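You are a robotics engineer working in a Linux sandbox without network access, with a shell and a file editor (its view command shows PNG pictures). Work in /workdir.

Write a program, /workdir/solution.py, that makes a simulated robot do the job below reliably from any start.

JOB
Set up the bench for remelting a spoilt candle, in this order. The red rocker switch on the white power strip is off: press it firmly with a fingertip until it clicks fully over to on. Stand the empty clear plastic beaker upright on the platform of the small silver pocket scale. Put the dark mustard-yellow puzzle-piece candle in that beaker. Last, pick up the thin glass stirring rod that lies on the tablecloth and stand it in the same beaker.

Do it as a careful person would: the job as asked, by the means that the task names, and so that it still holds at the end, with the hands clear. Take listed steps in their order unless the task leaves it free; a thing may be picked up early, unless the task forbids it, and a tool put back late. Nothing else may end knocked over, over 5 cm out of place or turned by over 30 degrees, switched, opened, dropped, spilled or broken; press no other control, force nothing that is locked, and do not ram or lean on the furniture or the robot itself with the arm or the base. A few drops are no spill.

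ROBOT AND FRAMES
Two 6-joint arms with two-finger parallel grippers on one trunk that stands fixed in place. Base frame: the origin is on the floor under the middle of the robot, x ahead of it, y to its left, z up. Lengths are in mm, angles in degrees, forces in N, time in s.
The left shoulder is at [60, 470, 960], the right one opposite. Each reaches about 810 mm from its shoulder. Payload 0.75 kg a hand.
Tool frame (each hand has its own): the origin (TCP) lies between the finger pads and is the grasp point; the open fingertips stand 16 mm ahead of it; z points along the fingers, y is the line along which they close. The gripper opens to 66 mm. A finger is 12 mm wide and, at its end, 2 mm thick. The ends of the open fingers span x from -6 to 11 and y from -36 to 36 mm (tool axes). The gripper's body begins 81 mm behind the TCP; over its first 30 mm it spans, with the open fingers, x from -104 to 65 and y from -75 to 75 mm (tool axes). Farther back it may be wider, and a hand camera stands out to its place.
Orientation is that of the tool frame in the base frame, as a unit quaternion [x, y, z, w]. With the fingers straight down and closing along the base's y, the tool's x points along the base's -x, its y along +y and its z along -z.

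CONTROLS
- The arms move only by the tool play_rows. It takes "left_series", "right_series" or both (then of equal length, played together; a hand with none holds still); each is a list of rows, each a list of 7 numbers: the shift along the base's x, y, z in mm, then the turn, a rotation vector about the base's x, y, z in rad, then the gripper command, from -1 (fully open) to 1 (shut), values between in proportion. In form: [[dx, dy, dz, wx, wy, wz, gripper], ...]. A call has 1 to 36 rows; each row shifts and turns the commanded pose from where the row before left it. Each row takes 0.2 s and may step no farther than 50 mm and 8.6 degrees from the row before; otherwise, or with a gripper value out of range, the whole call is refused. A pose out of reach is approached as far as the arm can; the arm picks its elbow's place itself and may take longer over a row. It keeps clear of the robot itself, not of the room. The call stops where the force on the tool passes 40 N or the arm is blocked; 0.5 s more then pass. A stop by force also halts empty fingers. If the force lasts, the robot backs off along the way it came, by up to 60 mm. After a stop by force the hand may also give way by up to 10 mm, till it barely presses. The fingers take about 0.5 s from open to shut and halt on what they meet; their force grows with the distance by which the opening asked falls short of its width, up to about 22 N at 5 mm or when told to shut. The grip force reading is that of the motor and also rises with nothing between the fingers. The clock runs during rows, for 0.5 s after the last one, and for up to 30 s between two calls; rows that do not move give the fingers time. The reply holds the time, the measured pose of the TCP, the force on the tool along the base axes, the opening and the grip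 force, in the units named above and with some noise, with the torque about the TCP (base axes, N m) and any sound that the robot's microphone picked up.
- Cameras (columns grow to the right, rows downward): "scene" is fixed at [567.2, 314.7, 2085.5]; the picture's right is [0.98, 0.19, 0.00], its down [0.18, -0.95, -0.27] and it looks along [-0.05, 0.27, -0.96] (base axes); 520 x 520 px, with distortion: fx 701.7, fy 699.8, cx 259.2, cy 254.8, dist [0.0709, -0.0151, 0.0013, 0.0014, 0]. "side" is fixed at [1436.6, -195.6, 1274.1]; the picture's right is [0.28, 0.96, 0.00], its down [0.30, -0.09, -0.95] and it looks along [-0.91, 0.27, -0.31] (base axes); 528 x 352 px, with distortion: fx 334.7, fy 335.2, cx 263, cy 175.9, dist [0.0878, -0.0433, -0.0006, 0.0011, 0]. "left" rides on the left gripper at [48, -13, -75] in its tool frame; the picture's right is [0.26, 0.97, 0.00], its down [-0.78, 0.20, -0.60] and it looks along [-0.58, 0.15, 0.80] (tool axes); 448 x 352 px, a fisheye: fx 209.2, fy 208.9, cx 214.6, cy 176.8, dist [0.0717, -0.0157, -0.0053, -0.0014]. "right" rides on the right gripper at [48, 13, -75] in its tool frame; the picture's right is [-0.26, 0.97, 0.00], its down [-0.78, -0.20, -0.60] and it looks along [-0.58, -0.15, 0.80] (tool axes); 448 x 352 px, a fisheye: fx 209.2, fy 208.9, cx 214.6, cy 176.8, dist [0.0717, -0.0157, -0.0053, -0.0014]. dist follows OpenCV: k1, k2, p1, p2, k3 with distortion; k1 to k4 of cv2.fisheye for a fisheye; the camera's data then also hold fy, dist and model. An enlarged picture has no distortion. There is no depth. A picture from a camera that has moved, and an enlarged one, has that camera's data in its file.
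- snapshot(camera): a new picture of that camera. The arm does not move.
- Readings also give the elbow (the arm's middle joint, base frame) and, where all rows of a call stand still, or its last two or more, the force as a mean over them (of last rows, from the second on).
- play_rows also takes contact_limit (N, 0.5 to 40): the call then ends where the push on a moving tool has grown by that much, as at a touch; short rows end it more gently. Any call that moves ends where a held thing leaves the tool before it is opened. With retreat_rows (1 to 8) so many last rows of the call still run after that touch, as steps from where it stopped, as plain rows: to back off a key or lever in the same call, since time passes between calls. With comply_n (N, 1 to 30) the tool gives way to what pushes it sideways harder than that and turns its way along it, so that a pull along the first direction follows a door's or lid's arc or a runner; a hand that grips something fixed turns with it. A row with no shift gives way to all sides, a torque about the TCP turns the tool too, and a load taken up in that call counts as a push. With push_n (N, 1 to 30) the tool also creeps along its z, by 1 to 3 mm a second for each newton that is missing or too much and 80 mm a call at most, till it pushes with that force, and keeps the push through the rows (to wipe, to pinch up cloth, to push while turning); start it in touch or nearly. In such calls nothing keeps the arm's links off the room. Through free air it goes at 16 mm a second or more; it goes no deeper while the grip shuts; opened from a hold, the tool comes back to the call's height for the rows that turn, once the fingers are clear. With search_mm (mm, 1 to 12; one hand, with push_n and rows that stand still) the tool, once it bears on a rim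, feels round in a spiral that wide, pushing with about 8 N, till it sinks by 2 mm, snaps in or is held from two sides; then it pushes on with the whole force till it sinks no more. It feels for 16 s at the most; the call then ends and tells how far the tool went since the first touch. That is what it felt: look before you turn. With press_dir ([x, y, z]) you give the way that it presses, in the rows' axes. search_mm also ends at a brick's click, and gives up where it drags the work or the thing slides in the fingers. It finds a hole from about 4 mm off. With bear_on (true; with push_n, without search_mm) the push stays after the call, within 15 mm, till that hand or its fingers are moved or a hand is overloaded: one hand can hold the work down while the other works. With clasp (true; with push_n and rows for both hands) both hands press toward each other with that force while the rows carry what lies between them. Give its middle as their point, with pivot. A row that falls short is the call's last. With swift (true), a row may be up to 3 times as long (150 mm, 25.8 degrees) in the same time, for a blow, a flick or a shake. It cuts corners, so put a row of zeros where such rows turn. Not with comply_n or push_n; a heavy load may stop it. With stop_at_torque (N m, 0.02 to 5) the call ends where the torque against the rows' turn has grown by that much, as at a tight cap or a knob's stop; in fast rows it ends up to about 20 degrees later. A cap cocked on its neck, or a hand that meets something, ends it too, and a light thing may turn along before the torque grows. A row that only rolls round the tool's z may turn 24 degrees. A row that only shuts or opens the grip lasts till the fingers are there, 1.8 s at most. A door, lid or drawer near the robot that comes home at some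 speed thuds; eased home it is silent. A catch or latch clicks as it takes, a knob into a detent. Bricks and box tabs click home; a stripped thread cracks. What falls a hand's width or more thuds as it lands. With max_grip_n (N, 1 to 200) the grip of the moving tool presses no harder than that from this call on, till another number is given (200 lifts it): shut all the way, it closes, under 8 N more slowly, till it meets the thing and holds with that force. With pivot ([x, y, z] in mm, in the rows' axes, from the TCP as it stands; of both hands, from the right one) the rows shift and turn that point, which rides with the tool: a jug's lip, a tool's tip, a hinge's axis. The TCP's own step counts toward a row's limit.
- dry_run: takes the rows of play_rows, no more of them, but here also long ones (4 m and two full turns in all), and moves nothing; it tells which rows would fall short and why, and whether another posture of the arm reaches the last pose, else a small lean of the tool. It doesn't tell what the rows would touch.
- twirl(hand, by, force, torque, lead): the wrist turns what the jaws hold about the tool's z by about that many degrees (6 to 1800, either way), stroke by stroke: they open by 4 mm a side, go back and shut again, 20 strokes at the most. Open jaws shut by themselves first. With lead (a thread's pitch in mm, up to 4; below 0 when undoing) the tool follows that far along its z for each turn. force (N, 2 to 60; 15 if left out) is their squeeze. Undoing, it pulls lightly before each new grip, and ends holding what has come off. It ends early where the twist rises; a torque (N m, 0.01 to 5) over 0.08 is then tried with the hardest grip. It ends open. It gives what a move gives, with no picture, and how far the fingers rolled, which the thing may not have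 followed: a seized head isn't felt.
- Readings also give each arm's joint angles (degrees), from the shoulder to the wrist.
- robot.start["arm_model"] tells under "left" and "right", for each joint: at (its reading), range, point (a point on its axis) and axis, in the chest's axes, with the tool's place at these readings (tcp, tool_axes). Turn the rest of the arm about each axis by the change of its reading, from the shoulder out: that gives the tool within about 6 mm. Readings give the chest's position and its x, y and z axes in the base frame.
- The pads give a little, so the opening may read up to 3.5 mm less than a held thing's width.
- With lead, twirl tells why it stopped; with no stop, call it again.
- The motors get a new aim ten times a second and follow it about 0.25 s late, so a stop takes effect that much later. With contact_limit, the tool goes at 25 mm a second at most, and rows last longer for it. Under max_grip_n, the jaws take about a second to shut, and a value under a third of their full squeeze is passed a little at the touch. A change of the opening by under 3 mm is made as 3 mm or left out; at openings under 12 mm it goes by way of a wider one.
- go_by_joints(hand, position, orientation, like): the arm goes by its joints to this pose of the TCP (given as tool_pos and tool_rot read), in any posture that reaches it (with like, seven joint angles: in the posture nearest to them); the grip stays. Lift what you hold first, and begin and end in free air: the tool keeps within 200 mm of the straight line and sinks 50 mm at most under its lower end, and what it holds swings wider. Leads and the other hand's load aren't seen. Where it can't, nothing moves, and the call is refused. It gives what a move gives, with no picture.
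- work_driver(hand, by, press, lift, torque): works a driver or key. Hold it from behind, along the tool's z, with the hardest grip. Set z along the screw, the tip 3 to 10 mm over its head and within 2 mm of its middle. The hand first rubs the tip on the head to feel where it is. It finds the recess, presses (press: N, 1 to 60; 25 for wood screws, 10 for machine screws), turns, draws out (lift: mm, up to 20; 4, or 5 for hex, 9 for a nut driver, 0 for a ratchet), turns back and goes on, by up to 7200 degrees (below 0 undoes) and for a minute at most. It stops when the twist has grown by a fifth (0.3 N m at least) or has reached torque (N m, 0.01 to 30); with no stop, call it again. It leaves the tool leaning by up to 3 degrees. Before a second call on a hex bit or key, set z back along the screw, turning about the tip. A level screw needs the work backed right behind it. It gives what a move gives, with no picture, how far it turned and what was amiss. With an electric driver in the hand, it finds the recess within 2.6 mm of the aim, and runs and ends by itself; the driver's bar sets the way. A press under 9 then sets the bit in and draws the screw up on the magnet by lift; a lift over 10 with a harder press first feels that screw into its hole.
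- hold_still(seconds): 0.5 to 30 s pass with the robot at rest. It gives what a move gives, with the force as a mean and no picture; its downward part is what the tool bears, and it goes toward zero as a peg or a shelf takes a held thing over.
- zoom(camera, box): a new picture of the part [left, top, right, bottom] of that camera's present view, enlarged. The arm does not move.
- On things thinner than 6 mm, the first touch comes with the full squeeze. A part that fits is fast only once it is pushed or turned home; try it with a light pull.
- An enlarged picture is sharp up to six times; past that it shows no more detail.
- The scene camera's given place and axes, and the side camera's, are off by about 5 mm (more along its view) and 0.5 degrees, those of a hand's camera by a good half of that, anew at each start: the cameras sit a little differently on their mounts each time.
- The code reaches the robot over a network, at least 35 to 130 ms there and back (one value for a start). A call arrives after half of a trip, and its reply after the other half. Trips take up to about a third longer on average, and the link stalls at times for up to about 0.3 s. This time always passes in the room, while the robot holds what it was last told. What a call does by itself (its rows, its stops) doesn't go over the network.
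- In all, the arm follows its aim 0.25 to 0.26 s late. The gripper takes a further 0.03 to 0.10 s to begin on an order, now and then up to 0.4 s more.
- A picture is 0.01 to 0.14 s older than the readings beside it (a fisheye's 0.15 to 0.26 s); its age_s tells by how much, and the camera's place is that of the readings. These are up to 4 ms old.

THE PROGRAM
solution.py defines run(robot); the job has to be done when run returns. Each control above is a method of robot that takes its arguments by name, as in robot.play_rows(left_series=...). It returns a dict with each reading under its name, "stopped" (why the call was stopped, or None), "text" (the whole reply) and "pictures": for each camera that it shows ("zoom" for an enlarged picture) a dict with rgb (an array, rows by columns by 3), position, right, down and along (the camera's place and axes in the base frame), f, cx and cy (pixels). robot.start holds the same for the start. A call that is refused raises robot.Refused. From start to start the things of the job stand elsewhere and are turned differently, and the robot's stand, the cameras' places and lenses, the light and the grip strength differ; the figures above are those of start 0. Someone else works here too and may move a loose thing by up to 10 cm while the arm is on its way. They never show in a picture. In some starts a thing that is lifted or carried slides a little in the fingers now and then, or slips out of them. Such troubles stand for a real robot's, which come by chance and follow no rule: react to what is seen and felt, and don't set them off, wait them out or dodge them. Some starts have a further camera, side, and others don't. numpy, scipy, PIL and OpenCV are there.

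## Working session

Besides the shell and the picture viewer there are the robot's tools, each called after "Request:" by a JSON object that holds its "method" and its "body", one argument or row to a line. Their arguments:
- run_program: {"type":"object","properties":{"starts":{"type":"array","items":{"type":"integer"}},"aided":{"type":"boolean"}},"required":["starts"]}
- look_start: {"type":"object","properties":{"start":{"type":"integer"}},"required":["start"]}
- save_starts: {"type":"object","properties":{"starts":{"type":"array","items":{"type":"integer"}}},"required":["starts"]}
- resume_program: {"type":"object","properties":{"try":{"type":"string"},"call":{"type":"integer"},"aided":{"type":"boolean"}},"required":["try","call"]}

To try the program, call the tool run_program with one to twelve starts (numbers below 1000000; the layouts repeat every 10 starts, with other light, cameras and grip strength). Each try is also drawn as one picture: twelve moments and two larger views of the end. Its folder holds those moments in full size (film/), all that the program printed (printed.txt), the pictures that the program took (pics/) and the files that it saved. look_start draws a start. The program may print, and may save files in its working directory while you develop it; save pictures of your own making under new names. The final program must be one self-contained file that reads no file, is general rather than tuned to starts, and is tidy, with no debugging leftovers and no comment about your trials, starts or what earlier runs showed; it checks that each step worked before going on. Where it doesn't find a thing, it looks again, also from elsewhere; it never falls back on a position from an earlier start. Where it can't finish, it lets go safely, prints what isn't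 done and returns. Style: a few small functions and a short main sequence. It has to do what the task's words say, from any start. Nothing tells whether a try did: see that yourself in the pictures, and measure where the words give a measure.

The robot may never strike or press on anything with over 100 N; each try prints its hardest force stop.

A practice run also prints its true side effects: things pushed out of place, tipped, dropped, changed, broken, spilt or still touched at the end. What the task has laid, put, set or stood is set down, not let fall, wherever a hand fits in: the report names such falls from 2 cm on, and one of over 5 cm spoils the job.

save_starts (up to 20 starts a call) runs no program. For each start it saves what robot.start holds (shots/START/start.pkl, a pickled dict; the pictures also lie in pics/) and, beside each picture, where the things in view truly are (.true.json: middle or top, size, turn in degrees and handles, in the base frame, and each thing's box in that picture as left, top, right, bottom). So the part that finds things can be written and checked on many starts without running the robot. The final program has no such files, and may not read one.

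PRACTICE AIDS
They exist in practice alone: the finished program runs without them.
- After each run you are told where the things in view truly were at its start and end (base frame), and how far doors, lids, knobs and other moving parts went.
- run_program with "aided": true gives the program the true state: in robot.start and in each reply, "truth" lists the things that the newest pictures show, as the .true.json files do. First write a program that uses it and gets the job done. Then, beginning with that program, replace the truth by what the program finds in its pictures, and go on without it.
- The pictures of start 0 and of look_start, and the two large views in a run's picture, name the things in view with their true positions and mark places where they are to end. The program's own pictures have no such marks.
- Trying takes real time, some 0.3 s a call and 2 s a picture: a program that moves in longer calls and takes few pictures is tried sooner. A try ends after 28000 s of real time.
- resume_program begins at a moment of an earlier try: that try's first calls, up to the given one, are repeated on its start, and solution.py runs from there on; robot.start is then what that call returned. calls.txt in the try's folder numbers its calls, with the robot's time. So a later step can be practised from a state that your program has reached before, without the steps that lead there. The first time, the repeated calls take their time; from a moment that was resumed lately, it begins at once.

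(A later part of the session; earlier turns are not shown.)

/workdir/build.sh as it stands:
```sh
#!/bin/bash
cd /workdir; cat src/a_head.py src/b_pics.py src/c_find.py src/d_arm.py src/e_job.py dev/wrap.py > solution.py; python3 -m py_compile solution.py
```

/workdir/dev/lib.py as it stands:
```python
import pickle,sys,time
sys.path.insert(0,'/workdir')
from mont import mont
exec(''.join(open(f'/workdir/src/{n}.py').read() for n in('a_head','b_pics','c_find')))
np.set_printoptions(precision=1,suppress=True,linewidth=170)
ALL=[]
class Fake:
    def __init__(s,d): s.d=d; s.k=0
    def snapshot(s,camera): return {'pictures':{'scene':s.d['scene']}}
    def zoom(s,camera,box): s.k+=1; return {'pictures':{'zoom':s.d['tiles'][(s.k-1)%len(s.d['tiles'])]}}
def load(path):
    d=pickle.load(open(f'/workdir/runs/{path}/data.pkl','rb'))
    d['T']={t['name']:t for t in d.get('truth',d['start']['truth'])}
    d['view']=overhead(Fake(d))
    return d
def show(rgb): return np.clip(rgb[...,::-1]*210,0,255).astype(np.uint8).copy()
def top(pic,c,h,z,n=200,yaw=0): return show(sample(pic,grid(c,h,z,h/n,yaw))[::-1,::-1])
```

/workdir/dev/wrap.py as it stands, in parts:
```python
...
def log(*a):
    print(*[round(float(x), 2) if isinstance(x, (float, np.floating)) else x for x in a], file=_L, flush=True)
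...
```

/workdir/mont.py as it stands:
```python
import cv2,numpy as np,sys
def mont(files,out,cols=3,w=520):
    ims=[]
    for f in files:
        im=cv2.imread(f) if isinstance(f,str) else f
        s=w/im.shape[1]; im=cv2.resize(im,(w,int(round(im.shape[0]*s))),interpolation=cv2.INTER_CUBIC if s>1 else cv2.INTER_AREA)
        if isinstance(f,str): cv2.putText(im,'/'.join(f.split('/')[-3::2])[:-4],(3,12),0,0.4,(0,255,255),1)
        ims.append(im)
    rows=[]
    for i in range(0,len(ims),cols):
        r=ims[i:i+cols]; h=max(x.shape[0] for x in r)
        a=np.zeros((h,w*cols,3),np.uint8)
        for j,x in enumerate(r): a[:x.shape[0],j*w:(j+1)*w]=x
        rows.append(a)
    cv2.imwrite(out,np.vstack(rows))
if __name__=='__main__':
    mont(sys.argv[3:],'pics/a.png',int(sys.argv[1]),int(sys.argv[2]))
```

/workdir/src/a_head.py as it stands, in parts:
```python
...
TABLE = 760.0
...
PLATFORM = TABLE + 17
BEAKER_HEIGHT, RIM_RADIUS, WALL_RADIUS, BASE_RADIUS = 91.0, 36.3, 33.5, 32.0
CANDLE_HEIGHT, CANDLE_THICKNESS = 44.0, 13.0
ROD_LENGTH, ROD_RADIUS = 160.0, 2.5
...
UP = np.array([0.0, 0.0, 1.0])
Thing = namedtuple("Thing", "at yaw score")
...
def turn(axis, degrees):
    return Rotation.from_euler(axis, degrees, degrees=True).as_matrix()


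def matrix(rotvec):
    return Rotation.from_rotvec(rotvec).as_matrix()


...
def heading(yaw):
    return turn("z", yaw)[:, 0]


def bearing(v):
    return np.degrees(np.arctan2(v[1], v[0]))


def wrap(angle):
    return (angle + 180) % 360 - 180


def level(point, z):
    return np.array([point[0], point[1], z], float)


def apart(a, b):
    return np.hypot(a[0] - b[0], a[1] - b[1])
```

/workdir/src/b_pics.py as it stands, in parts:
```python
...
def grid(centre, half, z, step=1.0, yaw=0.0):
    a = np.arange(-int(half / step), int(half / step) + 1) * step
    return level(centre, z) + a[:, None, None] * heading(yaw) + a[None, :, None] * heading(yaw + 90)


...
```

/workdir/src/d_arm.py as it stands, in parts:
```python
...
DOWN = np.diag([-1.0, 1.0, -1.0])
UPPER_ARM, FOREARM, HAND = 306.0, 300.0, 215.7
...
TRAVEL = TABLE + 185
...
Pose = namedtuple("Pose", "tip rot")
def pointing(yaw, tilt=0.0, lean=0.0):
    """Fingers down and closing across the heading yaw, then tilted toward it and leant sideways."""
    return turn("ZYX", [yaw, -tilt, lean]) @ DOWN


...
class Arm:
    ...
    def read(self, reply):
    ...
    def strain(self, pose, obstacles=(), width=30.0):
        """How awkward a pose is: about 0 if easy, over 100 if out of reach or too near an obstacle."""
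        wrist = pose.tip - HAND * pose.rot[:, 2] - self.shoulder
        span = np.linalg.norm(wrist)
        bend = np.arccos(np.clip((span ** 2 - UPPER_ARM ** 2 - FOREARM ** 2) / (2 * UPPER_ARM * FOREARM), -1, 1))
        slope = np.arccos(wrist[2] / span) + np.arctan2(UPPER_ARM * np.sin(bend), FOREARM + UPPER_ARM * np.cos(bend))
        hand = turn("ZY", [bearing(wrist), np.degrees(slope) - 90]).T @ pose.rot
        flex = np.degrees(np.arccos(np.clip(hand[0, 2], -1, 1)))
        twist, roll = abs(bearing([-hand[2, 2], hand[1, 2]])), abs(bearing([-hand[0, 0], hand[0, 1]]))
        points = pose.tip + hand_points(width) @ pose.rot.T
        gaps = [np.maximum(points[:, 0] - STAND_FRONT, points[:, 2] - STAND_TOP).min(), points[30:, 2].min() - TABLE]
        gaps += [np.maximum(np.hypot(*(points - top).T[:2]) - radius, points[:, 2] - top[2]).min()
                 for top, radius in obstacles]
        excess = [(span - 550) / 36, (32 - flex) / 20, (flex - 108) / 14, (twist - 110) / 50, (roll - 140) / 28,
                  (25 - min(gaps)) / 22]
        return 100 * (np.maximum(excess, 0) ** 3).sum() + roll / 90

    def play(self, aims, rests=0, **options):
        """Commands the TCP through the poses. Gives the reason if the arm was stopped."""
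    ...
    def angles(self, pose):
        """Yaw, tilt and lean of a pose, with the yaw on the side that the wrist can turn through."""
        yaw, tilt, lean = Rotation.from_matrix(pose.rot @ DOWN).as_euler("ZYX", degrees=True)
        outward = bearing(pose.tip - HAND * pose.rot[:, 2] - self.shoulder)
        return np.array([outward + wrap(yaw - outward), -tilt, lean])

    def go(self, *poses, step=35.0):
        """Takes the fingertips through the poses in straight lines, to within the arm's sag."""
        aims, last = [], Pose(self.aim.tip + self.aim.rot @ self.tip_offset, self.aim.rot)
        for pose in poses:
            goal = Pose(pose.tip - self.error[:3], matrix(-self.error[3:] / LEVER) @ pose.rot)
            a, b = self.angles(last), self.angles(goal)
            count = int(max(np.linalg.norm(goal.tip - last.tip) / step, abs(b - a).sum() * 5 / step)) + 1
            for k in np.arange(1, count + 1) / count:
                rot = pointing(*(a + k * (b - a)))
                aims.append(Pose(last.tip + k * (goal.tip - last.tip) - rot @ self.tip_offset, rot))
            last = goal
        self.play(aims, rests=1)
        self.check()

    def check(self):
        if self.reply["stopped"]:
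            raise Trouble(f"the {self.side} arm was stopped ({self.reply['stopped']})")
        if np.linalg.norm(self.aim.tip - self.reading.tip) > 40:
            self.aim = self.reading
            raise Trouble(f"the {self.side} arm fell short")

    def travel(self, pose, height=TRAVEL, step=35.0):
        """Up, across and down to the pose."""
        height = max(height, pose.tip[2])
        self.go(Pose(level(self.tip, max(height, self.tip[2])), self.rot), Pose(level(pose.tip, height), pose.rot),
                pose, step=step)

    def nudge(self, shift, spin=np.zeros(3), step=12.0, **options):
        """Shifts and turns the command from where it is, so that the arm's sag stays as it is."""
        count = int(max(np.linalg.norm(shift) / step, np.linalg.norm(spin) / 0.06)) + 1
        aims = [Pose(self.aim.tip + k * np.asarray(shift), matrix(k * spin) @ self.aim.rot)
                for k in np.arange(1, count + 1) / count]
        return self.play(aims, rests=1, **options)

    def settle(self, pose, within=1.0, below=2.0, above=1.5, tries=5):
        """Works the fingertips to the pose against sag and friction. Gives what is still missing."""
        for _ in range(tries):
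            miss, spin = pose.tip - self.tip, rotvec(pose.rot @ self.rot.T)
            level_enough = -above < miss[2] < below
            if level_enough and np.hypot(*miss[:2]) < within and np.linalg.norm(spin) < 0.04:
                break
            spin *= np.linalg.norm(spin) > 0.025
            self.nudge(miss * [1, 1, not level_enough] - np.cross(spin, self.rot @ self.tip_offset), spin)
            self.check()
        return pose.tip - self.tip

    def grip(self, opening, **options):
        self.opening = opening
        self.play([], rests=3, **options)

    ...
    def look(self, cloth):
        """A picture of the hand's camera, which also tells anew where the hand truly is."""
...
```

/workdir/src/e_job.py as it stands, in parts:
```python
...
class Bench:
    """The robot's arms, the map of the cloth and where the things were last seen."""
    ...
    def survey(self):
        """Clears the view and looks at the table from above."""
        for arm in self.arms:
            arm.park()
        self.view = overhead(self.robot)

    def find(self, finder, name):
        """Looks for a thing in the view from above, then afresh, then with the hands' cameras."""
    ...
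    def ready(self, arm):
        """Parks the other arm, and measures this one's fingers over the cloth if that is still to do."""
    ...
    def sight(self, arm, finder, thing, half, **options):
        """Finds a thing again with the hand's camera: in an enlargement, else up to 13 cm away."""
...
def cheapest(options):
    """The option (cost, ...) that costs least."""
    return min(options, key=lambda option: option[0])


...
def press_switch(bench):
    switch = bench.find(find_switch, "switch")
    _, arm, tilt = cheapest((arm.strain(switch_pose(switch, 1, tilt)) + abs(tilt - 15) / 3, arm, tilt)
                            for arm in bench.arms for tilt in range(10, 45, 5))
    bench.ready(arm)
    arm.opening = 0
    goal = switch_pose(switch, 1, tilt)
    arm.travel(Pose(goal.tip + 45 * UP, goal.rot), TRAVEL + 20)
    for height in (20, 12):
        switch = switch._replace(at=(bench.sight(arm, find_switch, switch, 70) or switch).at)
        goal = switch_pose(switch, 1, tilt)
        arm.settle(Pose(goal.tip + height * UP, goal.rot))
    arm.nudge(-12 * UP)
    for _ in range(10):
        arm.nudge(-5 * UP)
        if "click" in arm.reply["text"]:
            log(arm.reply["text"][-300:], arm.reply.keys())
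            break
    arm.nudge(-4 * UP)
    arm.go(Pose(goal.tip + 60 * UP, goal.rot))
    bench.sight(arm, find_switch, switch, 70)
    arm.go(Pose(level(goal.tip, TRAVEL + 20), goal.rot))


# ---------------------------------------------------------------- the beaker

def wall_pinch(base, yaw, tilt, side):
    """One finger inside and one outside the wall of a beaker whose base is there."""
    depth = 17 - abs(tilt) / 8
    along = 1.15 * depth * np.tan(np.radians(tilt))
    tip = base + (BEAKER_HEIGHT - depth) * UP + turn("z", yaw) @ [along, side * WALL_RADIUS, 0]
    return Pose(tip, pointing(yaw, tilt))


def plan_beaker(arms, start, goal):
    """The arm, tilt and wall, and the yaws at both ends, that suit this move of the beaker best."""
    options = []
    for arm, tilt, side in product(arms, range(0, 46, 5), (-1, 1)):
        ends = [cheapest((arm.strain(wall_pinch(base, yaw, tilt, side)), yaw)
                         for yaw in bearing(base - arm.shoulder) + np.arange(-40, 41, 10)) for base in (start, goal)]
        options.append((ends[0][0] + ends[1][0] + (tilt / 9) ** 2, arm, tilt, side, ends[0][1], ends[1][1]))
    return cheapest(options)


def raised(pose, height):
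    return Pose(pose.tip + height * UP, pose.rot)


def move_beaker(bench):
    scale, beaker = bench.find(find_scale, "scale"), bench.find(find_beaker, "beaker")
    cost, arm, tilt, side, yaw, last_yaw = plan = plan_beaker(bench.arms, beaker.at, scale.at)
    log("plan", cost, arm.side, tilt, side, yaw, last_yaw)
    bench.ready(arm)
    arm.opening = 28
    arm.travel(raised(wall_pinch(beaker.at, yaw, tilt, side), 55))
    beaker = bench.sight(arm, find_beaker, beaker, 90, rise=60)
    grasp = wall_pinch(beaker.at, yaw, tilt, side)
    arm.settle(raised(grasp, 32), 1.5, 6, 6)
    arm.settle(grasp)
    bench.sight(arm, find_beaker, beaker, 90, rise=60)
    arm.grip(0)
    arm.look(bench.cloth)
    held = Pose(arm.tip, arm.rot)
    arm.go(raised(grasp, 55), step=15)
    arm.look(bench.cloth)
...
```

```bash
cd /workdir && cat runs/011_start1/log.txt | cut -c1-230
```

```text
  #1 t=3 l n=12 tip [ 243.9  450.8 1099. ] lag [ 3.9 -0.2  4. ] ang [ 0.1 -0.1 -0.6] F [11.2 -1.1  6. ] w 66.1 
  #2 t=7 r n=14 tip [ 242.7 -449.9 1100.7] lag [2.7 1.1 5.7] ang [ 0.1 -0.1  0.7] F [9.7 2.4 5.9] w 66.1 
found switch Thing(at=array([523.7, 265.7, 793. ]), yaw=360.0, score=0.5860498970182959)
  #13 t=14 l n=13 tip [489.9 218.  944.5] lag [-1.   1.5 -0.5] ang [-30.3  -0.2  -0.9] F [-19.2  11.5  -6.1] w 66.1 
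fingers left [ 5.7 -5.1 27.3] 14.62
  look #16 sure=True jump [ 9.5 -3.  -2.1] [-2.  -3.1  3.8] tip [499.4 215.  942.5] q [30.0, 30.2, 0.0, 65.3, 1.0, 84.7, -0.3]
  #17 t=17 l n=7 tip [501.  239.9 944.4] lag [-2.7 -0.1  0.2] ang [-2.9 -0.  -0.2] F [-21.1  10.3  -6.4] w 66.1 
fingers left [ 6.5 -2.7 15.1] 0.96
  look #20 sure=True jump [-1.4  2.3  0.1] [-0.1 -0.1 -0.1] tip [494.9 239.7 945.3] q [27.7, 30.8, 0.0, 63.9, 0.0, 89.1, 21.0]
  #21 t=20 l n=11 tip [475.4 194.3 945.5] lag [-0.9  1.2  0.7] ang [-58.   -0.1  -1.6] F [-20.4  14.4  -5.8] w 66.1 
fingers left [ 5.8 -2.2 15.7] 1.02
  look #24 sure=True jump [ 0.1 -6.1 -0.1] [0.4 0.  0.2] tip [476.4 187.8 944.8] q [33.4, 33.7, 0.0, 59.0, 1.2, 91.9, -28.3]
  #25 t=23 l n=8 tip [518.  272.5 929.1] lag [ -0.8  -1.2 -15.9] ang [-23.6  -1.9  -0.3] F [20.7 -8.8  1.7] w 66.1 
fingers left [ 6.2 -2.6 15.3] 0.97
  look #28 sure=True jump [-0.3  4.  -0.1] [-0.4 -0.2 -0.2] tip [517.1 276.2 929.3] q [22.8, 33.9, 0.0, 61.6, 0.5, 89.9, -4.8]
  #29 t=27 l n=12 tip [528.5 256.6 849.8] lag [-0.7  0.6  5.2] ang [-0.1 14.9 -1.9] F [ 3.9 -2.   5.4] w 0.0 
  look #31 sure=True jump [1.3 1.7 2.2] [ 0.1  0.6 -0.1] tip [529.7 258.3 852. ] q [26.1, 29.8, 0.0, 85.7, -6.0, 54.2, 25.1]
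sight find_switch Thing(at=array([524.2, 266.7, 793. ]), yaw=360.0, score=0.676990614726131) was [523.7 265.7 793. ] sure True
  #33 t=29 l n=3 tip [529.  258.1 815.4] lag [-0.6  0.6  5. ] ang [-0.  14.8 -0.3] F [ 4.4 -1.2  6. ] w 0.0 
  look #35 sure=True jump [-0.2  0.  -0.1] [-0.1 -0.3 -0.1] tip [528.8 258.1 815.3] q [27.0, 33.2, 0.0, 87.6, -9.0, 49.5, 28.7]
sight find_switch Thing(at=array([523.5, 266.7, 793. ]), yaw=4.398705005645752, score=0.6842065254712532) was [524.2 266.7 793. ] sure True
  #37 t=31 l n=1 tip [528.4 258.2 807.7] lag [-0.7  0.2  4.8] ang [-0.3 15.1 -0.4] F [ 4.3 -0.5  5.9] w 0.0 
  #38 t=32 l n=2 tip [528.1 258.1 796.5] lag [-0.9  0.1  5.6] ang [-0.2 15.1 -0.4] F [ 0.5 -0.4  7.8] w 0.0 
  #39 t=33 l n=1 tip [528.6 257.1 792.4] lag [-0.5 -0.8  6.5] ang [-0.3 15.4 -0.5] F [ 4.  -2.   7.2] w 0.0  heard: click
_finger_force: 0.1
right_joint angles: [5.2, -31.9, 0.0, 108.4, 0.8, 103.7, 5.3]
right_elbow: [-47.0, -480.0, 1246.0]
left joints allow a turn about the tool's z of: [200.0, -140.0]
chest position: [-0.0, 0.2, 959.9]
chest axes: [[1.0, 0.0, 0.0001], [0.0, 1.0, 0.0], [-0.0001, 0.0, 1.0]]
heard: click dict_keys(['stopped', 'text', 'time', 'left_tool_pos', 'left_tool_rot', 'left_contact_force', 'left_torque', 'left_grip_width', 'left_finger_force', 'left_joint angles', 'left_elbow', 'right_tool_pos', 'right_tool_rot
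  #40 t=34 l n=1 tip [528.9 256.9 792.3] lag [-0.2 -1.  10.3] ang [-0.3 15.5 -0.5] F [-1.1 -0.1 11.9] w 0.0 
  #41 t=35 l n=3 tip [520.4 262.2 835.7] lag [ -7.7   3.1 -19.6] ang [-0.5 12.9  1. ] F [-2.8  0.4 -9. ] w 0.0 
  look #43 sure=True jump [-0.   0.4  0.4] [0.  0.1 0. ] tip [520.3 262.6 836.1] q [27.0, 31.1, 0.0, 86.4, -8.6, 55.3, 27.6]
sight find_switch Thing(at=array([522.3, 266.8, 793. ]), yaw=177.27368927001953, score=0.3569382935596395) was [523.5 266.7 793. ] sure True
  #45 t=37 l n=4 tip [526.4 259.7 945.7] lag [ -1.9   0.3 -19.6] ang [-0.4 12.9  0.7] F [-0.4  1.1 -8.6] w 0.0 
found scale Thing(at=array([513.7,  23.2, 777. ]), yaw=181, score=0.9210386872291565)
found beaker Thing(at=array([ 408.7, -101.8,  760. ]), yaw=0, score=0.5497646)
plan 15.61 left 35 1 -48.62 -44.56
  #46 t=45 l n=14 tip [436.7 -89.8 900.1] lag [-1.2  1.5  1.4] ang [-46.5  34.4  -4.6] F [ 3.7 -4.7  6. ] w 28.1 
  look #48 sure=True jump [ 1.  -5.  -0.6] [ 0.4 -0.4  0.1] tip [437.7 -94.9 899.5] q [56.4, 48.1, 0.0, 48.8, -1.3, 52.2, 5.4]
sight find_beaker Thing(at=array([ 408.7, -101.8,  760. ]), yaw=0, score=0.3875889) was [ 408.7 -101.8  760. ] sure True
  #50 t=47 l n=3 tip [440.5 -86.7 869.6] lag [-0.5  2.5  0.7] ang [-49.1  34.9   0. ] F [ 1.7 -1.1  5.2] w 28.1 
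  #51 t=48 l n=3 tip [440.4 -87.8 839.1] lag [-0.6  1.9  1.4] ang [-49.   35.1  -0.1] F [ 3.3 -4.6  5.7] w 28.1 
  look #53 sure=True jump [ 0.3 -0.4  0.8] [ 0.1  0.2 -0. ] tip [440.7 -88.2 840. ] q [56.8, 50.3, 0.0, 56.5, -6.1, 42.2, 7.7]
sight find_beaker Thing(at=array([ 408.7, -102.8,  760. ]), yaw=0, score=0.461701) was [ 408.7 -101.8  760. ] sure True
  #55 t=50 l n=0 tip [440.  -88.8 839.3] lag [-1.3  1.4  0.7] ang [-48.8  34.9  -0.4] F [-0.7  1.   6.6] w 4.6 
  look #57 sure=True jump [-0.5  0.4 -0.3] [-0.2 -0.3 -0. ] tip [439.5 -88.4 838.9] q [56.9, 50.3, 0.0, 56.5, -6.1, 42.1, 8.0]
  #58 t=52 l n=4 tip [434.9 -81.1 857.9] lag [ -5.3   5.7 -34.7] ang [-49.   31.7   0. ] F [-1.5  1.4 -8.8] w 3.0 
  look #60 sure=True jump [ 0.   0.3 -0.3] [ 0.1 -0.1  0. ] tip [434.9 -80.8 857.6] q [56.8, 49.2, 0.0, 53.6, -5.2, 49.6, 6.8]
  #61 t=55 l n=9 tip [541.6  47.4 863.2] lag [ -3.9   1.9 -27.3] ang [-45.1  32.4   0.4] F [ 11.7 -10.   -4.8] w 3.0 
  look #63 sure=True jump [-0.  -1.3  1.5] [0.1 0.2 0.1] tip [541.6  46.1 864.6] q [40.4, 42.8, 0.0, 64.9, 4.2, 43.9, -10.6]
sight find_scale None was [513.7  23.2 777. ] sure True
  #65 t=57 l n=1 tip [545.2  41.7 865. ] lag [ -3.1   3.3 -27.5] ang [-44.   34.8  -0.3] F [ 20.9 -18.3  -3.6] w 3.0 
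  #66 t=58 l n=1 tip [544.3  39.8 865.6] lag [ -3.3   3.3 -27. ] ang [-44.1  35.   -0.2] F [ 18.4 -14.5  -3.5] w 3.0 
  #67 t=59 l n=1 tip [545.8  38.8 865.2] lag [ -2.2   2.2 -17.9] ang [-44.   35.9  -0.2] F [ 16.4 -13.   -0.3] w 3.0 
  #68 t=60 l n=1 tip [546.5  39.7 863.6] lag [ -0.2   1.9 -10.5] ang [-43.9  36.7   0. ] F [ 16.9 -13.8   2.9] w 3.0 
  look #70 sure=True jump [-0.3 -0.   0.2] [-0.1 -0.  -0.1] tip [546.2  39.6 863.8] q [40.5, 42.1, 0.0, 68.2, 5.0, 36.7, -10.4]
  #71 t=62 l n=0 tip [545.1  39.8 862.8] lag [ -1.2   2.  -11.5] ang [-44.2  36.7   0. ] F [ 8.  -5.8 -0.3] w 24.3 
  #72 t=64 l n=4 tip [539.2  41.6 893.3] lag [ -4.5   1.8 -31.6] ang [-44.1  32.   -1.2] F [-1.8 -0.3 -9. ] w 23.9 
  look #74 sure=True jump [-0.   0.1 -0.6] [0.1 0.  0.1] tip [539.2  41.7 892.7] q [40.4, 41.6, 0.0, 61.4, 5.3, 49.0, -10.4]
sight find_beaker Thing(at=array([526.7,  23.2, 777. ]), yaw=0, score=0.40912262) was [513.7  23.2 777. ] sure True
  #76 t=66 l n=21 tip [ 537.3   40.2 1045.8] lag [ 292.8 -409.3  -47.7] ang [-44.7  30.7  -1.9] F [ 0.1 -1.2  1.1] w 65.7 
Traceback (most recent call last):
  File "solution.py", line 773, in run
    _run(_Proxy(robot))
    ~~~~^^^^^^^^^^^^^^^
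  File "solution.py", line 735, in run
    bench.survey()
    ~~~~~~~~~~~~^^
  File "solution.py", line 592, in survey
    arm.park()
    ~~~~~~~~^^
  File "solution.py", line 529, in park
    self.travel(Pose(np.array([240.0, 0.96 * self.shoulder[1], 1095.0]), DOWN))
    ~~~~~~~~~~~^^^^^^^^^^^^^^^^^^^^^^^^^^^^^^^^^^^^^^^^^^^^^^^^^^^^^^^^^^^^^^^^
  File "solution.py", line 501, in travel
    self.go(Pose(level(self.tip, max(height, self.tip[2])), self.rot), Pose(level(pose.tip, height), pose.rot),
    ~~~~~~~^^^^^^^^^^^^^^^^^^^^^^^^^^^^^^^^^^^^^^^^^^^^^^^^^^^^^^^^^^^^^^^^^^^^^^^^^^^^^^^^^^^^^^^^^^^^^^^^^^^^
  File "solution.py", line 489, in go
    self.check()
    ~~~~~~~~~~^^
  File "solution.py", line 496, in check
    raise Trouble(f"the {self.side} arm fell short")
<run_path>.Trouble: the left arm fell short
```

```bash
cd /workdir && cat > dev/rec.py <<'E'
exec(open('/workdir/dev/lib.py').read())
import glob
def rec(run): return pickle.load(open(glob.glob(f'/workdir/runs/{run}*/rec.pkl')[0],'rb'))
def pics(R,a=0,b=9999):
    out=[]
    for i,(n,k,r) in enumerate(R['rec']):
        if a<=i+1<=b and n in('snapshot','zoom') and k['camera']!='scene':
            im=list(r['pictures'].values())[0]['rgb'][...,::-1].copy(); cv2.putText(im,str(i+1),(3,16),0,0.6,(0,255,255),2); out.append(im)
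    return out
def truth(R,name,a=0,b=9999):
    for i,(n,k,r) in enumerate(R['rec']):
        if a<=i+1<=b and n in('snapshot','zoom'):
            for t in r.get('truth',[]):
                if t['name']==name: print(i+1,{k:v for k,v in t.items() if k not in('name',)})
if __name__=='__main__':
    R=rec(sys.argv[1]); mont(pics(R,int(sys.argv[2]),int(sys.argv[3])),'/workdir/pics/a.png',int(sys.argv[4]) if len(sys.argv)>4 else 5,int(sys.argv[5]) if len(sys.argv)>5 else 400)
    if len(sys.argv)>6: truth(R,sys.argv[6],int(sys.argv[2]),int(sys.argv[3]))
E
python3 dev/rec.py 011 34 80 5 400 'plastic beaker'; python3 - <<'E'
import pickle
R=pickle.load(open('/workdir/runs/011_start1/rec.pkl','rb'))
print(R['rec'][-1][2]['text'][-420:])
E
```

```text
34 {'centre': [398.0, -105.0, 805.0], 'size': [73.0, 71.0, 91.0], 'yaw': -34.0, 'tilt': 0, 'foot_top_z': [760.0, 851.0]}
36 {'centre': [398.0, -105.0, 805.0], 'size': [73.0, 71.0, 91.0], 'yaw': -34.0, 'tilt': 0, 'foot_top_z': [760.0, 851.0]}
42 {'centre': [398.0, -105.0, 805.0], 'size': [73.0, 71.0, 91.0], 'yaw': -34.0, 'tilt': 0, 'foot_top_z': [760.0, 851.0]}
44 {'centre': [398.0, -105.0, 805.0], 'size': [73.0, 71.0, 91.0], 'yaw': -34.0, 'tilt': 0, 'foot_top_z': [760.0, 851.0]}
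47 {'centre': [398.0, -105.0, 805.0], 'size': [73.0, 71.0, 91.0], 'yaw': -34.0, 'tilt': 0, 'foot_top_z': [760.0, 851.0]}
49 {'centre': [398.0, -105.0, 805.0], 'size': [73.0, 71.0, 91.0], 'yaw': -34.0, 'tilt': 0, 'foot_top_z': [760.0, 851.0]}
52 {'centre': [398.0, -105.0, 805.0], 'size': [73.0, 71.0, 91.0], 'yaw': -34.0, 'tilt': 0, 'foot_top_z': [760.0, 851.0]}
54 {'centre': [398.0, -105.0, 805.0], 'size': [73.0, 71.0, 91.0], 'yaw': -34.0, 'tilt': 0, 'foot_top_z': [760.0, 851.0]}
56 {'centre': [401.0, -108.0, 806.0], 'size': [73.0, 71.0, 91.0], 'yaw': -28.0, 'tilt': 0, 'foot_top_z': [760.0, 851.0]}
59 {'centre': [401.0, -96.0, 821.0], 'size': [73.0, 71.0, 91.0], 'yaw': -28.0, 'tilt': 9, 'foot_top_z': [769.0, 873.0]}
62 {'centre': [511.0, 28.0, 827.0], 'size': [73.0, 71.0, 91.0], 'yaw': -24.0, 'tilt': 9, 'foot_top_z': [775.0, 879.0]}
64 {'centre': [511.0, 28.0, 827.0], 'size': [73.0, 71.0, 91.0], 'yaw': -24.0, 'tilt': 10, 'foot_top_z': [775.0, 879.0]}
69 {'centre': [517.0, 19.0, 826.0], 'size': [73.0, 71.0, 91.0], 'yaw': -23.0, 'tilt': 9, 'foot_top_z': [774.0, 879.0]}
73 {'centre': [519.0, 18.0, 822.0], 'size': [73.0, 71.0, 91.0], 'yaw': -17.0, 'tilt': 0, 'foot_top_z': [777.0, 868.0]}
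75 {'centre': [519.0, 18.0, 822.0], 'size': [73.0, 71.0, 91.0], 'yaw': -17.0, 'tilt': 0, 'foot_top_z': [777.0, 868.0]}
ght_tool_rot: [0.0, 1.0, 0.007, -0.001]
right_contact_force: [2.1, 1.2, 1.6]
right_torque: [0.04, -0.04, -0.01]
right_grip_width: 66.1
right_finger_force: 0.1
right_joint angles: [5.0, -32.1, 0.0, 108.5, 0.9, 103.7, 5.2]
right_elbow: [-49.0, -479.1, 1246.0]
left joints allow a turn about the tool's z of: [160.0, -180.0]
chest position: [-0.0, 0.2, 959.9]
chest axes: [[1.0, 0.0, 0.0], [0.0, 1.0, 0.0], [0.0, 0.0, 1.0]]
```

View /workdir/pics/a.png

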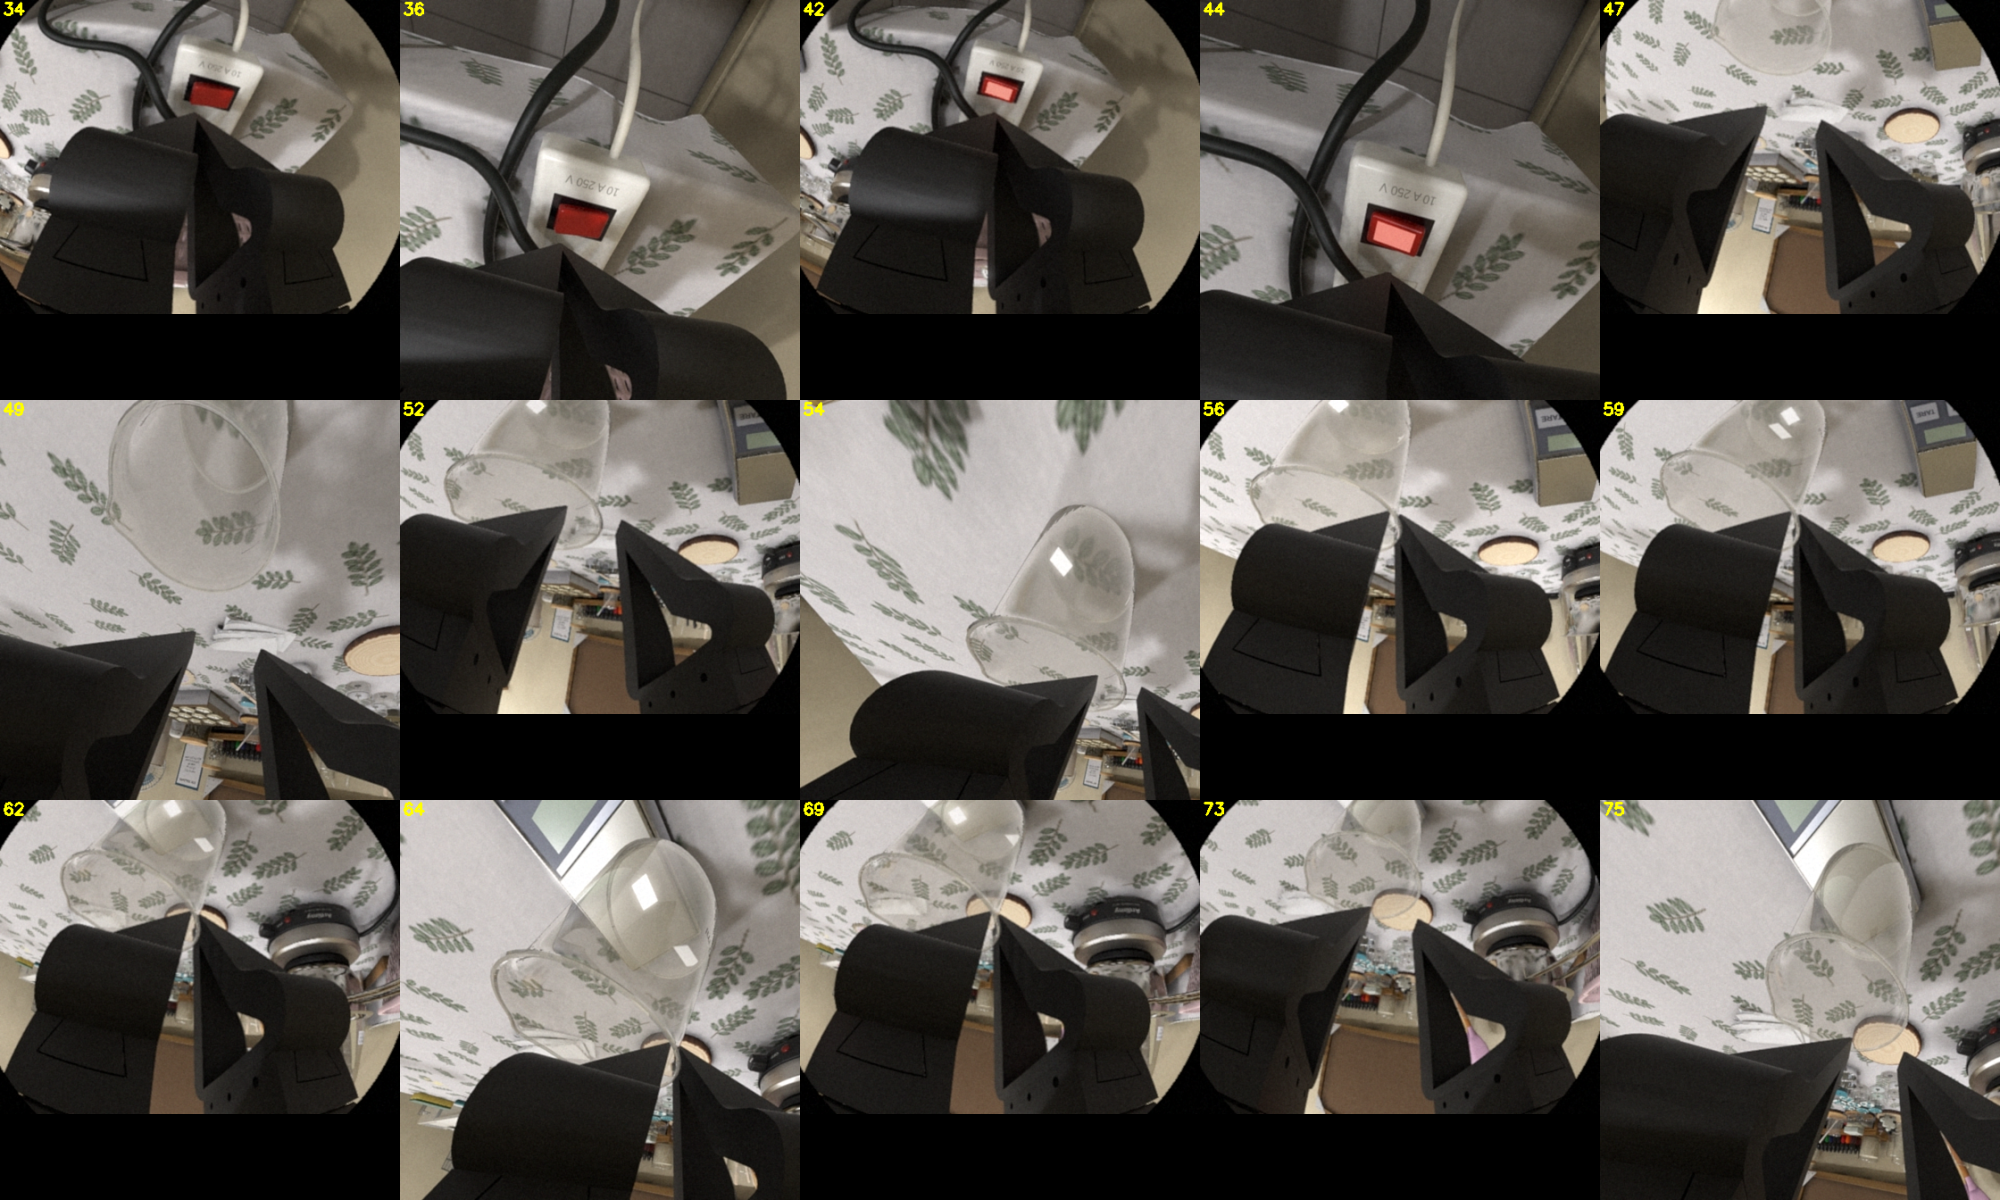

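```bash
cd /workdir && python3 - <<'E'
import pickle
R=pickle.load(open('/workdir/runs/011_start1/rec.pkl','rb'))
print(R['rec'][-1][2]['text'][:200])
p='src/d_arm.py'; s=open(p).read()
s=s.replace('''    return turn("ZYX", [yaw, -tilt, lean]) @ DOWN
''','''    return turn("ZXY", [yaw, lean, -tilt]) @ DOWN


def raised(pose, height):
    return Pose(pose.tip + height * UP, pose.rot)


def vantage(rot, target, z):
    """The pose at height z from which the hand's camera sees the target clear of the fingers."""
    eye, ray = rot @ [46, 0, -91], rot @ [-0.2, 0, 1]
    return Pose(target - eye - ray * (target[2] - z - eye[2]) / ray[2], rot)
''')
s=s.replace('''        yaw, tilt, lean = Rotation.from_matrix(pose.rot @ DOWN).as_euler("ZYX", degrees=True)''','''        yaw, lean, tilt = Rotation.from_matrix(pose.rot @ DOWN).as_euler("ZXY", degrees=True)''')
s=s.replace('''                rot = pointing(*(a + k * (b - a)))
                aims.append(Pose(last.tip + k * (goal.tip - last.tip) - rot @ self.tip_offset, rot))
''','''                rot, tip = pointing(*(a + k * (b - a))), last.tip + k * (goal.tip - last.tip)
                x, y, z = tip - HAND * rot[:, 2] - self.shoulder
                beyond = max(np.hypot(x, y) - np.sqrt(max(588 ** 2 - z ** 2, 0)), 0)
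                aims.append(Pose(tip - beyond * heading(bearing([x, y])) - rot @ self.tip_offset, rot))
''')
s=s.replace('''        for _ in range(tries):
            miss, spin''','''        if self.reading.tip[2] < self.aim.tip[2] - 5 and self.tip[2] > pose.tip[2] + above:
            self.go(raised(pose, 8), step=20)
        for _ in range(tries):
            miss, spin''')
s=s.replace('''    def grip(self''','''    def rise(self, height):
        """Lifts by the shoulder alone: while its friction holds, the fingers don't wander."""
        goal = self.tip[2] + height
        for slack in (15, 3, 3):
            if self.tip[2] > goal - 3:
                return
            arm = self.aim.tip - self.shoulder
            spin = heading(bearing(arm) - 90) * (goal - self.tip[2] + slack) / np.hypot(*arm[:2])
            count = int((goal - self.tip[2] + slack) / 12) + 1
            swings = [matrix(spin * k / count) for k in range(1, count + 1)]
            self.play([Pose(self.shoulder + swing @ arm, swing @ self.aim.rot) for swing in swings], rests=1)
            self.check()

    def grip(self''')
s=s.replace("(span - 550) / 36","(span - 535) / 50")
s=s.replace('''        self.travel(Pose(np.array([240.0, 0.96 * self.shoulder[1], 1095.0]), DOWN))''','''        self.go(Pose(level(self.tip, max(self.tip[2], TRAVEL + 20)), self.rot),
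                Pose(np.array([240.0, 0.96 * self.shoulder[1], 1095.0]), DOWN))''')
open(p,'w').write(s)

p='src/e_job.py'; s=open(p).read()
a=s.index('# ---------------------------------------------------------------- the beaker')
s=s[:a]+'''# ---------------------------------------------------------------- the beaker

def wall_pinch(base, yaw, tilt, side):
    """One finger inside and one outside the wall of a beaker, leant so that the beaker will hang upright."""
    depth = 22 - abs(tilt) / 6
    along = 1.15 * depth * np.tan(np.radians(tilt))
    tip = base + (BEAKER_HEIGHT - depth) * UP + turn("z", yaw) @ [along, side * WALL_RADIUS, 0]
    return Pose(tip, pointing(yaw, tilt, -7 * side))


def plan_beaker(arms, start, goal):
    """The arm, tilt and wall, and the yaws at both ends, that suit this move of the beaker best."""
    options = []
    for arm, tilt, side in product(arms, range(0, 46, 5), (-1, 1)):
        ends = [cheapest((arm.strain(wall_pinch(base, yaw, tilt, side)), yaw)
                         for yaw in bearing(base - arm.shoulder) + np.arange(-40, 41, 10)) for base in (start, goal)]
        options.append((ends[0][0] + ends[1][0] + (tilt / 9) ** 2, arm, tilt, side, ends[0][1], ends[1][1]))
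    return cheapest(options)


def move_beaker(bench):
    scale, beaker = bench.find(find_scale, "scale"), bench.find(find_beaker, "beaker")
    cost, arm, tilt, side, yaw, last_yaw = plan = plan_beaker(bench.arms, beaker.at, scale.at)
    log("plan", cost, arm.side, tilt, side, yaw, last_yaw)
    bench.ready(arm)
    arm.opening = 28
    arm.travel(vantage(pointing(yaw, tilt), beaker.at + 60 * UP, TABLE + 150))
    beaker = bench.sight(arm, find_beaker, beaker, 90, rise=60)
    grasp = wall_pinch(beaker.at, yaw, tilt, side)
    arm.go(raised(grasp, 40))
    arm.settle(raised(grasp, 32), 1.5, 6, 8)
    arm.settle(grasp)
    bench.sight(arm, find_beaker, beaker, 90, rise=60)
    arm.grip(0)
    held = Pose(arm.tip, arm.rot)
    arm.rise(40)
    arm.look(bench.cloth)
    goal = wall_pinch(scale.at, last_yaw, tilt, side)
    arm.go(vantage(goal.rot, scale.at + 45 * heading(scale.yaw), goal.tip[2] + 55), step=20)
    scale = bench.sight(arm, find_scale, scale, 110) or scale
    goal = raised(wall_pinch(scale.at, last_yaw, tilt, side), held.tip[2] - grasp.tip[2])
    arm.go(raised(goal, 50), step=20)
    arm.settle(raised(goal, 14), 1.5, 6, 8)
    bench.sight(arm, find_beaker, scale, 90, rise=60, base=PLATFORM + arm.tip[2] - goal.tip[2])
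    arm.settle(goal, 2, 3, 0.5, 2)
    arm.look(bench.cloth)
    arm.grip(24)
    arm.rise(40)
    arm.go(vantage(pointing(last_yaw, tilt), scale.at + 40 * UP, PLATFORM + 160))
    bench.beaker = bench.sight(arm, find_beaker, scale, 90, rise=60, base=PLATFORM) or scale
    bench.scale = scale


# ---------------------------------------------------------------- the candle

KNOB_DEPTH = 8.0


def knob_pinch(candle, yaw, tilt, lean):
    tip = candle.at + (CANDLE_HEIGHT - KNOB_DEPTH) * UP + 3 * np.tan(np.radians(tilt)) * heading(yaw)
    return Pose(tip, pointing(yaw, tilt, lean))


def candle_fit(tilt, knob_ahead):
    """How deep under the rim, and how far ahead of the middle, the fingers can take the candle."""
    fingers = np.array([(x * (5.3 + 0.33 * d), CANDLE_THICKNESS / 2 + 3.5 + 0.46 * d, -d)
                        for d in range(61) for x in (-1, 1)]) @ pointing(0, tilt).T
    ends = (-17.5, 26.5) if knob_ahead else (-26.5, 17.5)
    return max((depth, ahead) for depth, ahead in product(range(15, 46), range(-10, 11))
               if -27.5 <= ends[0] + ahead and ends[1] + ahead <= 27.5
               and np.hypot(fingers[:, 0] + ahead, fingers[:, 1])[fingers[:, 2] < depth].max() < WALL_RADIUS)


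def candle_drop(base, yaw, tilt, fit):
    return Pose(base + (BEAKER_HEIGHT - fit[0]) * UP + fit[1] * heading(yaw), pointing(yaw, tilt))


def plan_candle(bench, candle):
    options, base = [], bench.beaker.at
    obstacles = [(base + BEAKER_HEIGHT * UP, RIM_RADIUS)]
    for tilt, half_turn in product(range(-10, 41, 5), (0, 180)):
        fit = candle_fit(tilt, half_turn == 0)
        for arm in bench.arms:
            put = cheapest((arm.strain(candle_drop(base, yaw, tilt, fit)), yaw)
                           for yaw in bearing(base - arm.shoulder) + np.arange(-40, 41, 10))
            yaw = candle.yaw + half_turn
            take = cheapest((arm.strain(knob_pinch(candle, yaw, tilt + more, lean), obstacles) + (lean / 3) ** 2 + (more / 3) ** 2,
                             knob_pinch(candle, yaw, tilt + more, lean), more, lean)
                            for lean in range(-16, 17, 4) for more in (-10, -5, 0, 5, 10))
            options.append((put[0] + take[0] + 1.5 * (40 - fit[0]), arm, half_turn, tilt, take[2], take[3], put[1], fit))
    return cheapest(options)


def move_candle(bench):
    candle = bench.find(find_candle, "candle")
    cost, arm, half_turn, tilt, more, lean, last_yaw, fit = plan_candle(bench, candle)
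    log("plan", cost, arm.side, half_turn, tilt, more, lean, last_yaw, fit)
    bench.ready(arm)
    arm.opening = 34
    grasp = knob_pinch(candle, candle.yaw + half_turn, tilt + more, lean)
    arm.travel(vantage(grasp.rot, candle.at + 25 * UP, TABLE + 105))
    seen = bench.sight(arm, find_candle, candle, 60, rise=25)
    if abs(wrap(seen.yaw - candle.yaw)) < 20:
        candle = seen
    grasp = knob_pinch(candle, candle.yaw + half_turn, tilt + more, lean)
    arm.go(raised(grasp, 28))
    arm.settle(raised(grasp, 22), 1.5, 6, 8)
    bench.sight(arm, find_candle, candle, 60, rise=25)
    arm.settle(grasp)
    arm.look(bench.cloth)
    arm.grip(0, max_grip_n=14)
    arm.rise(30)
    arm.look(bench.cloth)
    goal = candle_drop(bench.beaker.at, last_yaw, tilt, fit)
    arm.travel(vantage(goal.rot, bench.beaker.at + 70 * UP, PLATFORM + BEAKER_HEIGHT + 65), TRAVEL + 20, step=25)
    bench.beaker = bench.sight(arm, find_beaker, bench.beaker, 90, rise=60, base=PLATFORM) or bench.beaker
    goal = candle_drop(bench.beaker.at, last_yaw, tilt, fit)
    arm.go(raised(goal, fit[0] + 52))
    arm.settle(raised(goal, fit[0] + 44), 1.5, 6, 8)
    arm.look(bench.cloth)
    arm.settle(raised(goal, 14), 1, 6, 4)
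    arm.settle(goal, 1.5, 3, 1, 2)
    arm.look(bench.cloth)
    arm.grip(arm.width + 6)
    arm.rise(50)
    arm.opening = 50
    arm.go(vantage(pointing(last_yaw, min(tilt, 10)), bench.beaker.at + 40 * UP, PLATFORM + 165))
    bench.beaker = bench.sight(arm, find_beaker, bench.beaker, 90, rise=40, base=PLATFORM) or bench.beaker
    bench.candle = Thing(goal.tip, last_yaw, 1)


# ---------------------------------------------------------------- the rod

ROD_BELOW = 122.0


def rod_pinch(rod, yaw, way, tilt):
    """The fingertips' lower corner on the cloth by the rod's top end. Its foot lies way * heading(yaw)."""
    spot = level(rod.at, TABLE) + way * (ROD_LENGTH / 2 - ROD_BELOW) * heading(yaw)
    return Pose(spot + 5.3 * np.sin(np.radians(tilt)) * UP + way * 3 * heading(yaw), pointing(yaw, way * tilt))


def rod_stand(foot, yaw, way, tilt, slant):
    """The hand's pose when the rod's foot is there and the rod slants by that much."""
    down = pointing(yaw, way * slant)[:, 2]
    return Pose(foot - ROD_BELOW * down, pointing(yaw, way * (tilt + slant - 90)))


def rod_foot(bench, yaw, way, slant):
    """The place on the beaker's floor where the slanting rod keeps farthest from candle, wall and rim."""
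    base, candle = bench.beaker.at, bench.candle
    feet = grid(base, 26, base[2] + 3, 2).reshape(-1, 3)
    run = -way * np.tan(np.radians(slant)) * heading(yaw)
    gaps = [BASE_RADIUS - 1 - apart(feet.T, base), WALL_RADIUS - apart((feet + 88 * run).T, base)]
    gaps += [abs((feet + height * run - candle.at) @ heading(candle.yaw + 90)) - 6.5 for height in (0, 20, 40)]
    side = np.sign((feet - candle.at) @ heading(candle.yaw + 90)) * np.sign((feet + 40 * run - candle.at) @ heading(candle.yaw + 90))
    gaps = np.min(gaps, 0) * side
    return gaps.max() - ROD_RADIUS, feet[gaps.argmax()]


def plan_rod(bench, rod):
    options = []
    obstacles = [(bench.beaker.at + BEAKER_HEIGHT * UP, RIM_RADIUS)]
    for arm, yaw, way, tilt in product(bench.arms, (rod.yaw, rod.yaw + 180), (-1, 1), (10, 15, 20, 25)):
        grasp = rod_pinch(rod, yaw, way, tilt)
        cost = arm.strain(grasp, obstacles) + (tilt / 10) ** 2
        for last_yaw, slant in product(range(0, 360, 15), (12, 18)) if cost < 150 else ():
            gap, foot = rod_foot(bench, last_yaw, way, slant)
            goal = rod_stand(foot, last_yaw, way, tilt, slant)
            a, b = arm.angles(grasp), arm.angles(goal)
            poses = [goal] + [Pose(grasp.tip + k * (goal.tip - grasp.tip) + 100 * UP, pointing(*(a + k * (b - a)))) for k in (0.4, 0.7, 1)]
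            options.append((cost + sum(arm.strain(pose, obstacles, 5) for pose in poses) + abs(b - a)[0] / 40 - 2 * gap,
                            arm, yaw - rod.yaw, way, tilt, last_yaw, slant))
    return cheapest(options)


def move_rod(bench):
    rod = bench.find(find_rod, "rod")
    cost, arm, half_turn, way, tilt, last_yaw, slant = plan_rod(bench, rod)
    log("plan", cost, arm.side, half_turn, way, tilt, last_yaw, slant, rod_foot(bench, last_yaw, way, slant))
    bench.ready(arm)
    arm.opening = 26
    yaw = rod.yaw + half_turn
    grasp = rod_pinch(rod, yaw, way, tilt)
    arm.travel(vantage(grasp.rot, grasp.tip - 20 * way * heading(yaw), TABLE + 75))
    seen = bench.sight(arm, find_rod, rod, 110)
    if seen:
        rod, yaw = seen, yaw + wrap(2 * (seen.yaw - yaw)) / 2
    grasp = rod_pinch(rod, yaw, way, tilt)
    arm.go(raised(grasp, 28))
    arm.settle(raised(grasp, 20), 1.5, 6, 8)
    bench.sight(arm, find_rod, rod, 110)
    arm.settle(raised(grasp, 2), 1.5)
    arm.nudge(-7 * UP)
    arm.look(bench.cloth)
    arm.grip(0, max_grip_n=200)
    arm.rise(30)
    arm.look(bench.cloth)
    goal = rod_stand(rod_foot(bench, last_yaw, way, slant)[1], last_yaw, way, tilt, slant)
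    arm.go(Pose(level(arm.tip, TRAVEL + 40), grasp.rot), raised(goal, 135), step=25)
    bench.sight(arm, find_beaker, bench.beaker, 90, rise=60, base=PLATFORM)
    arm.settle(raised(goal, 102), 1.5, 6, 8)
    arm.look(bench.cloth)
    arm.settle(raised(goal, 50), 1.5, 6, 8)
    arm.settle(goal, 2, 3, 1, 2)
    arm.look(bench.cloth)
    arm.grip(22)
    arm.look(bench.cloth)
    arm.go(Pose(goal.tip - 60 * goal.rot[:, 2] + 10 * UP, goal.rot), step=15)
    arm.go(raised(Pose(arm.tip, arm.rot), 80))
    arm.look(bench.cloth)


def run(robot):
    bench = Bench(robot)
    press_switch(bench)
    move_beaker(bench)
    move_candle(bench)
    move_rod(bench)
    bench.survey()
'''
s=s.replace("    arm.go(Pose(goal.tip + 60 * UP, goal.rot))","    arm.rise(40)")
open(p,'w').write(s)
E
./build.sh
```

```text
time: 65.7
left_tool_pos: [530.4, 49.4, 1055.3]
left_tool_rot: [0.402, 0.885, -0.104, 0.212]
left_contact_force: [0.1, -1.2, 1.1]
left_torque: [0.22, 0.39, -0.15]
left_grip_width: 65.7
left_finger_for
```

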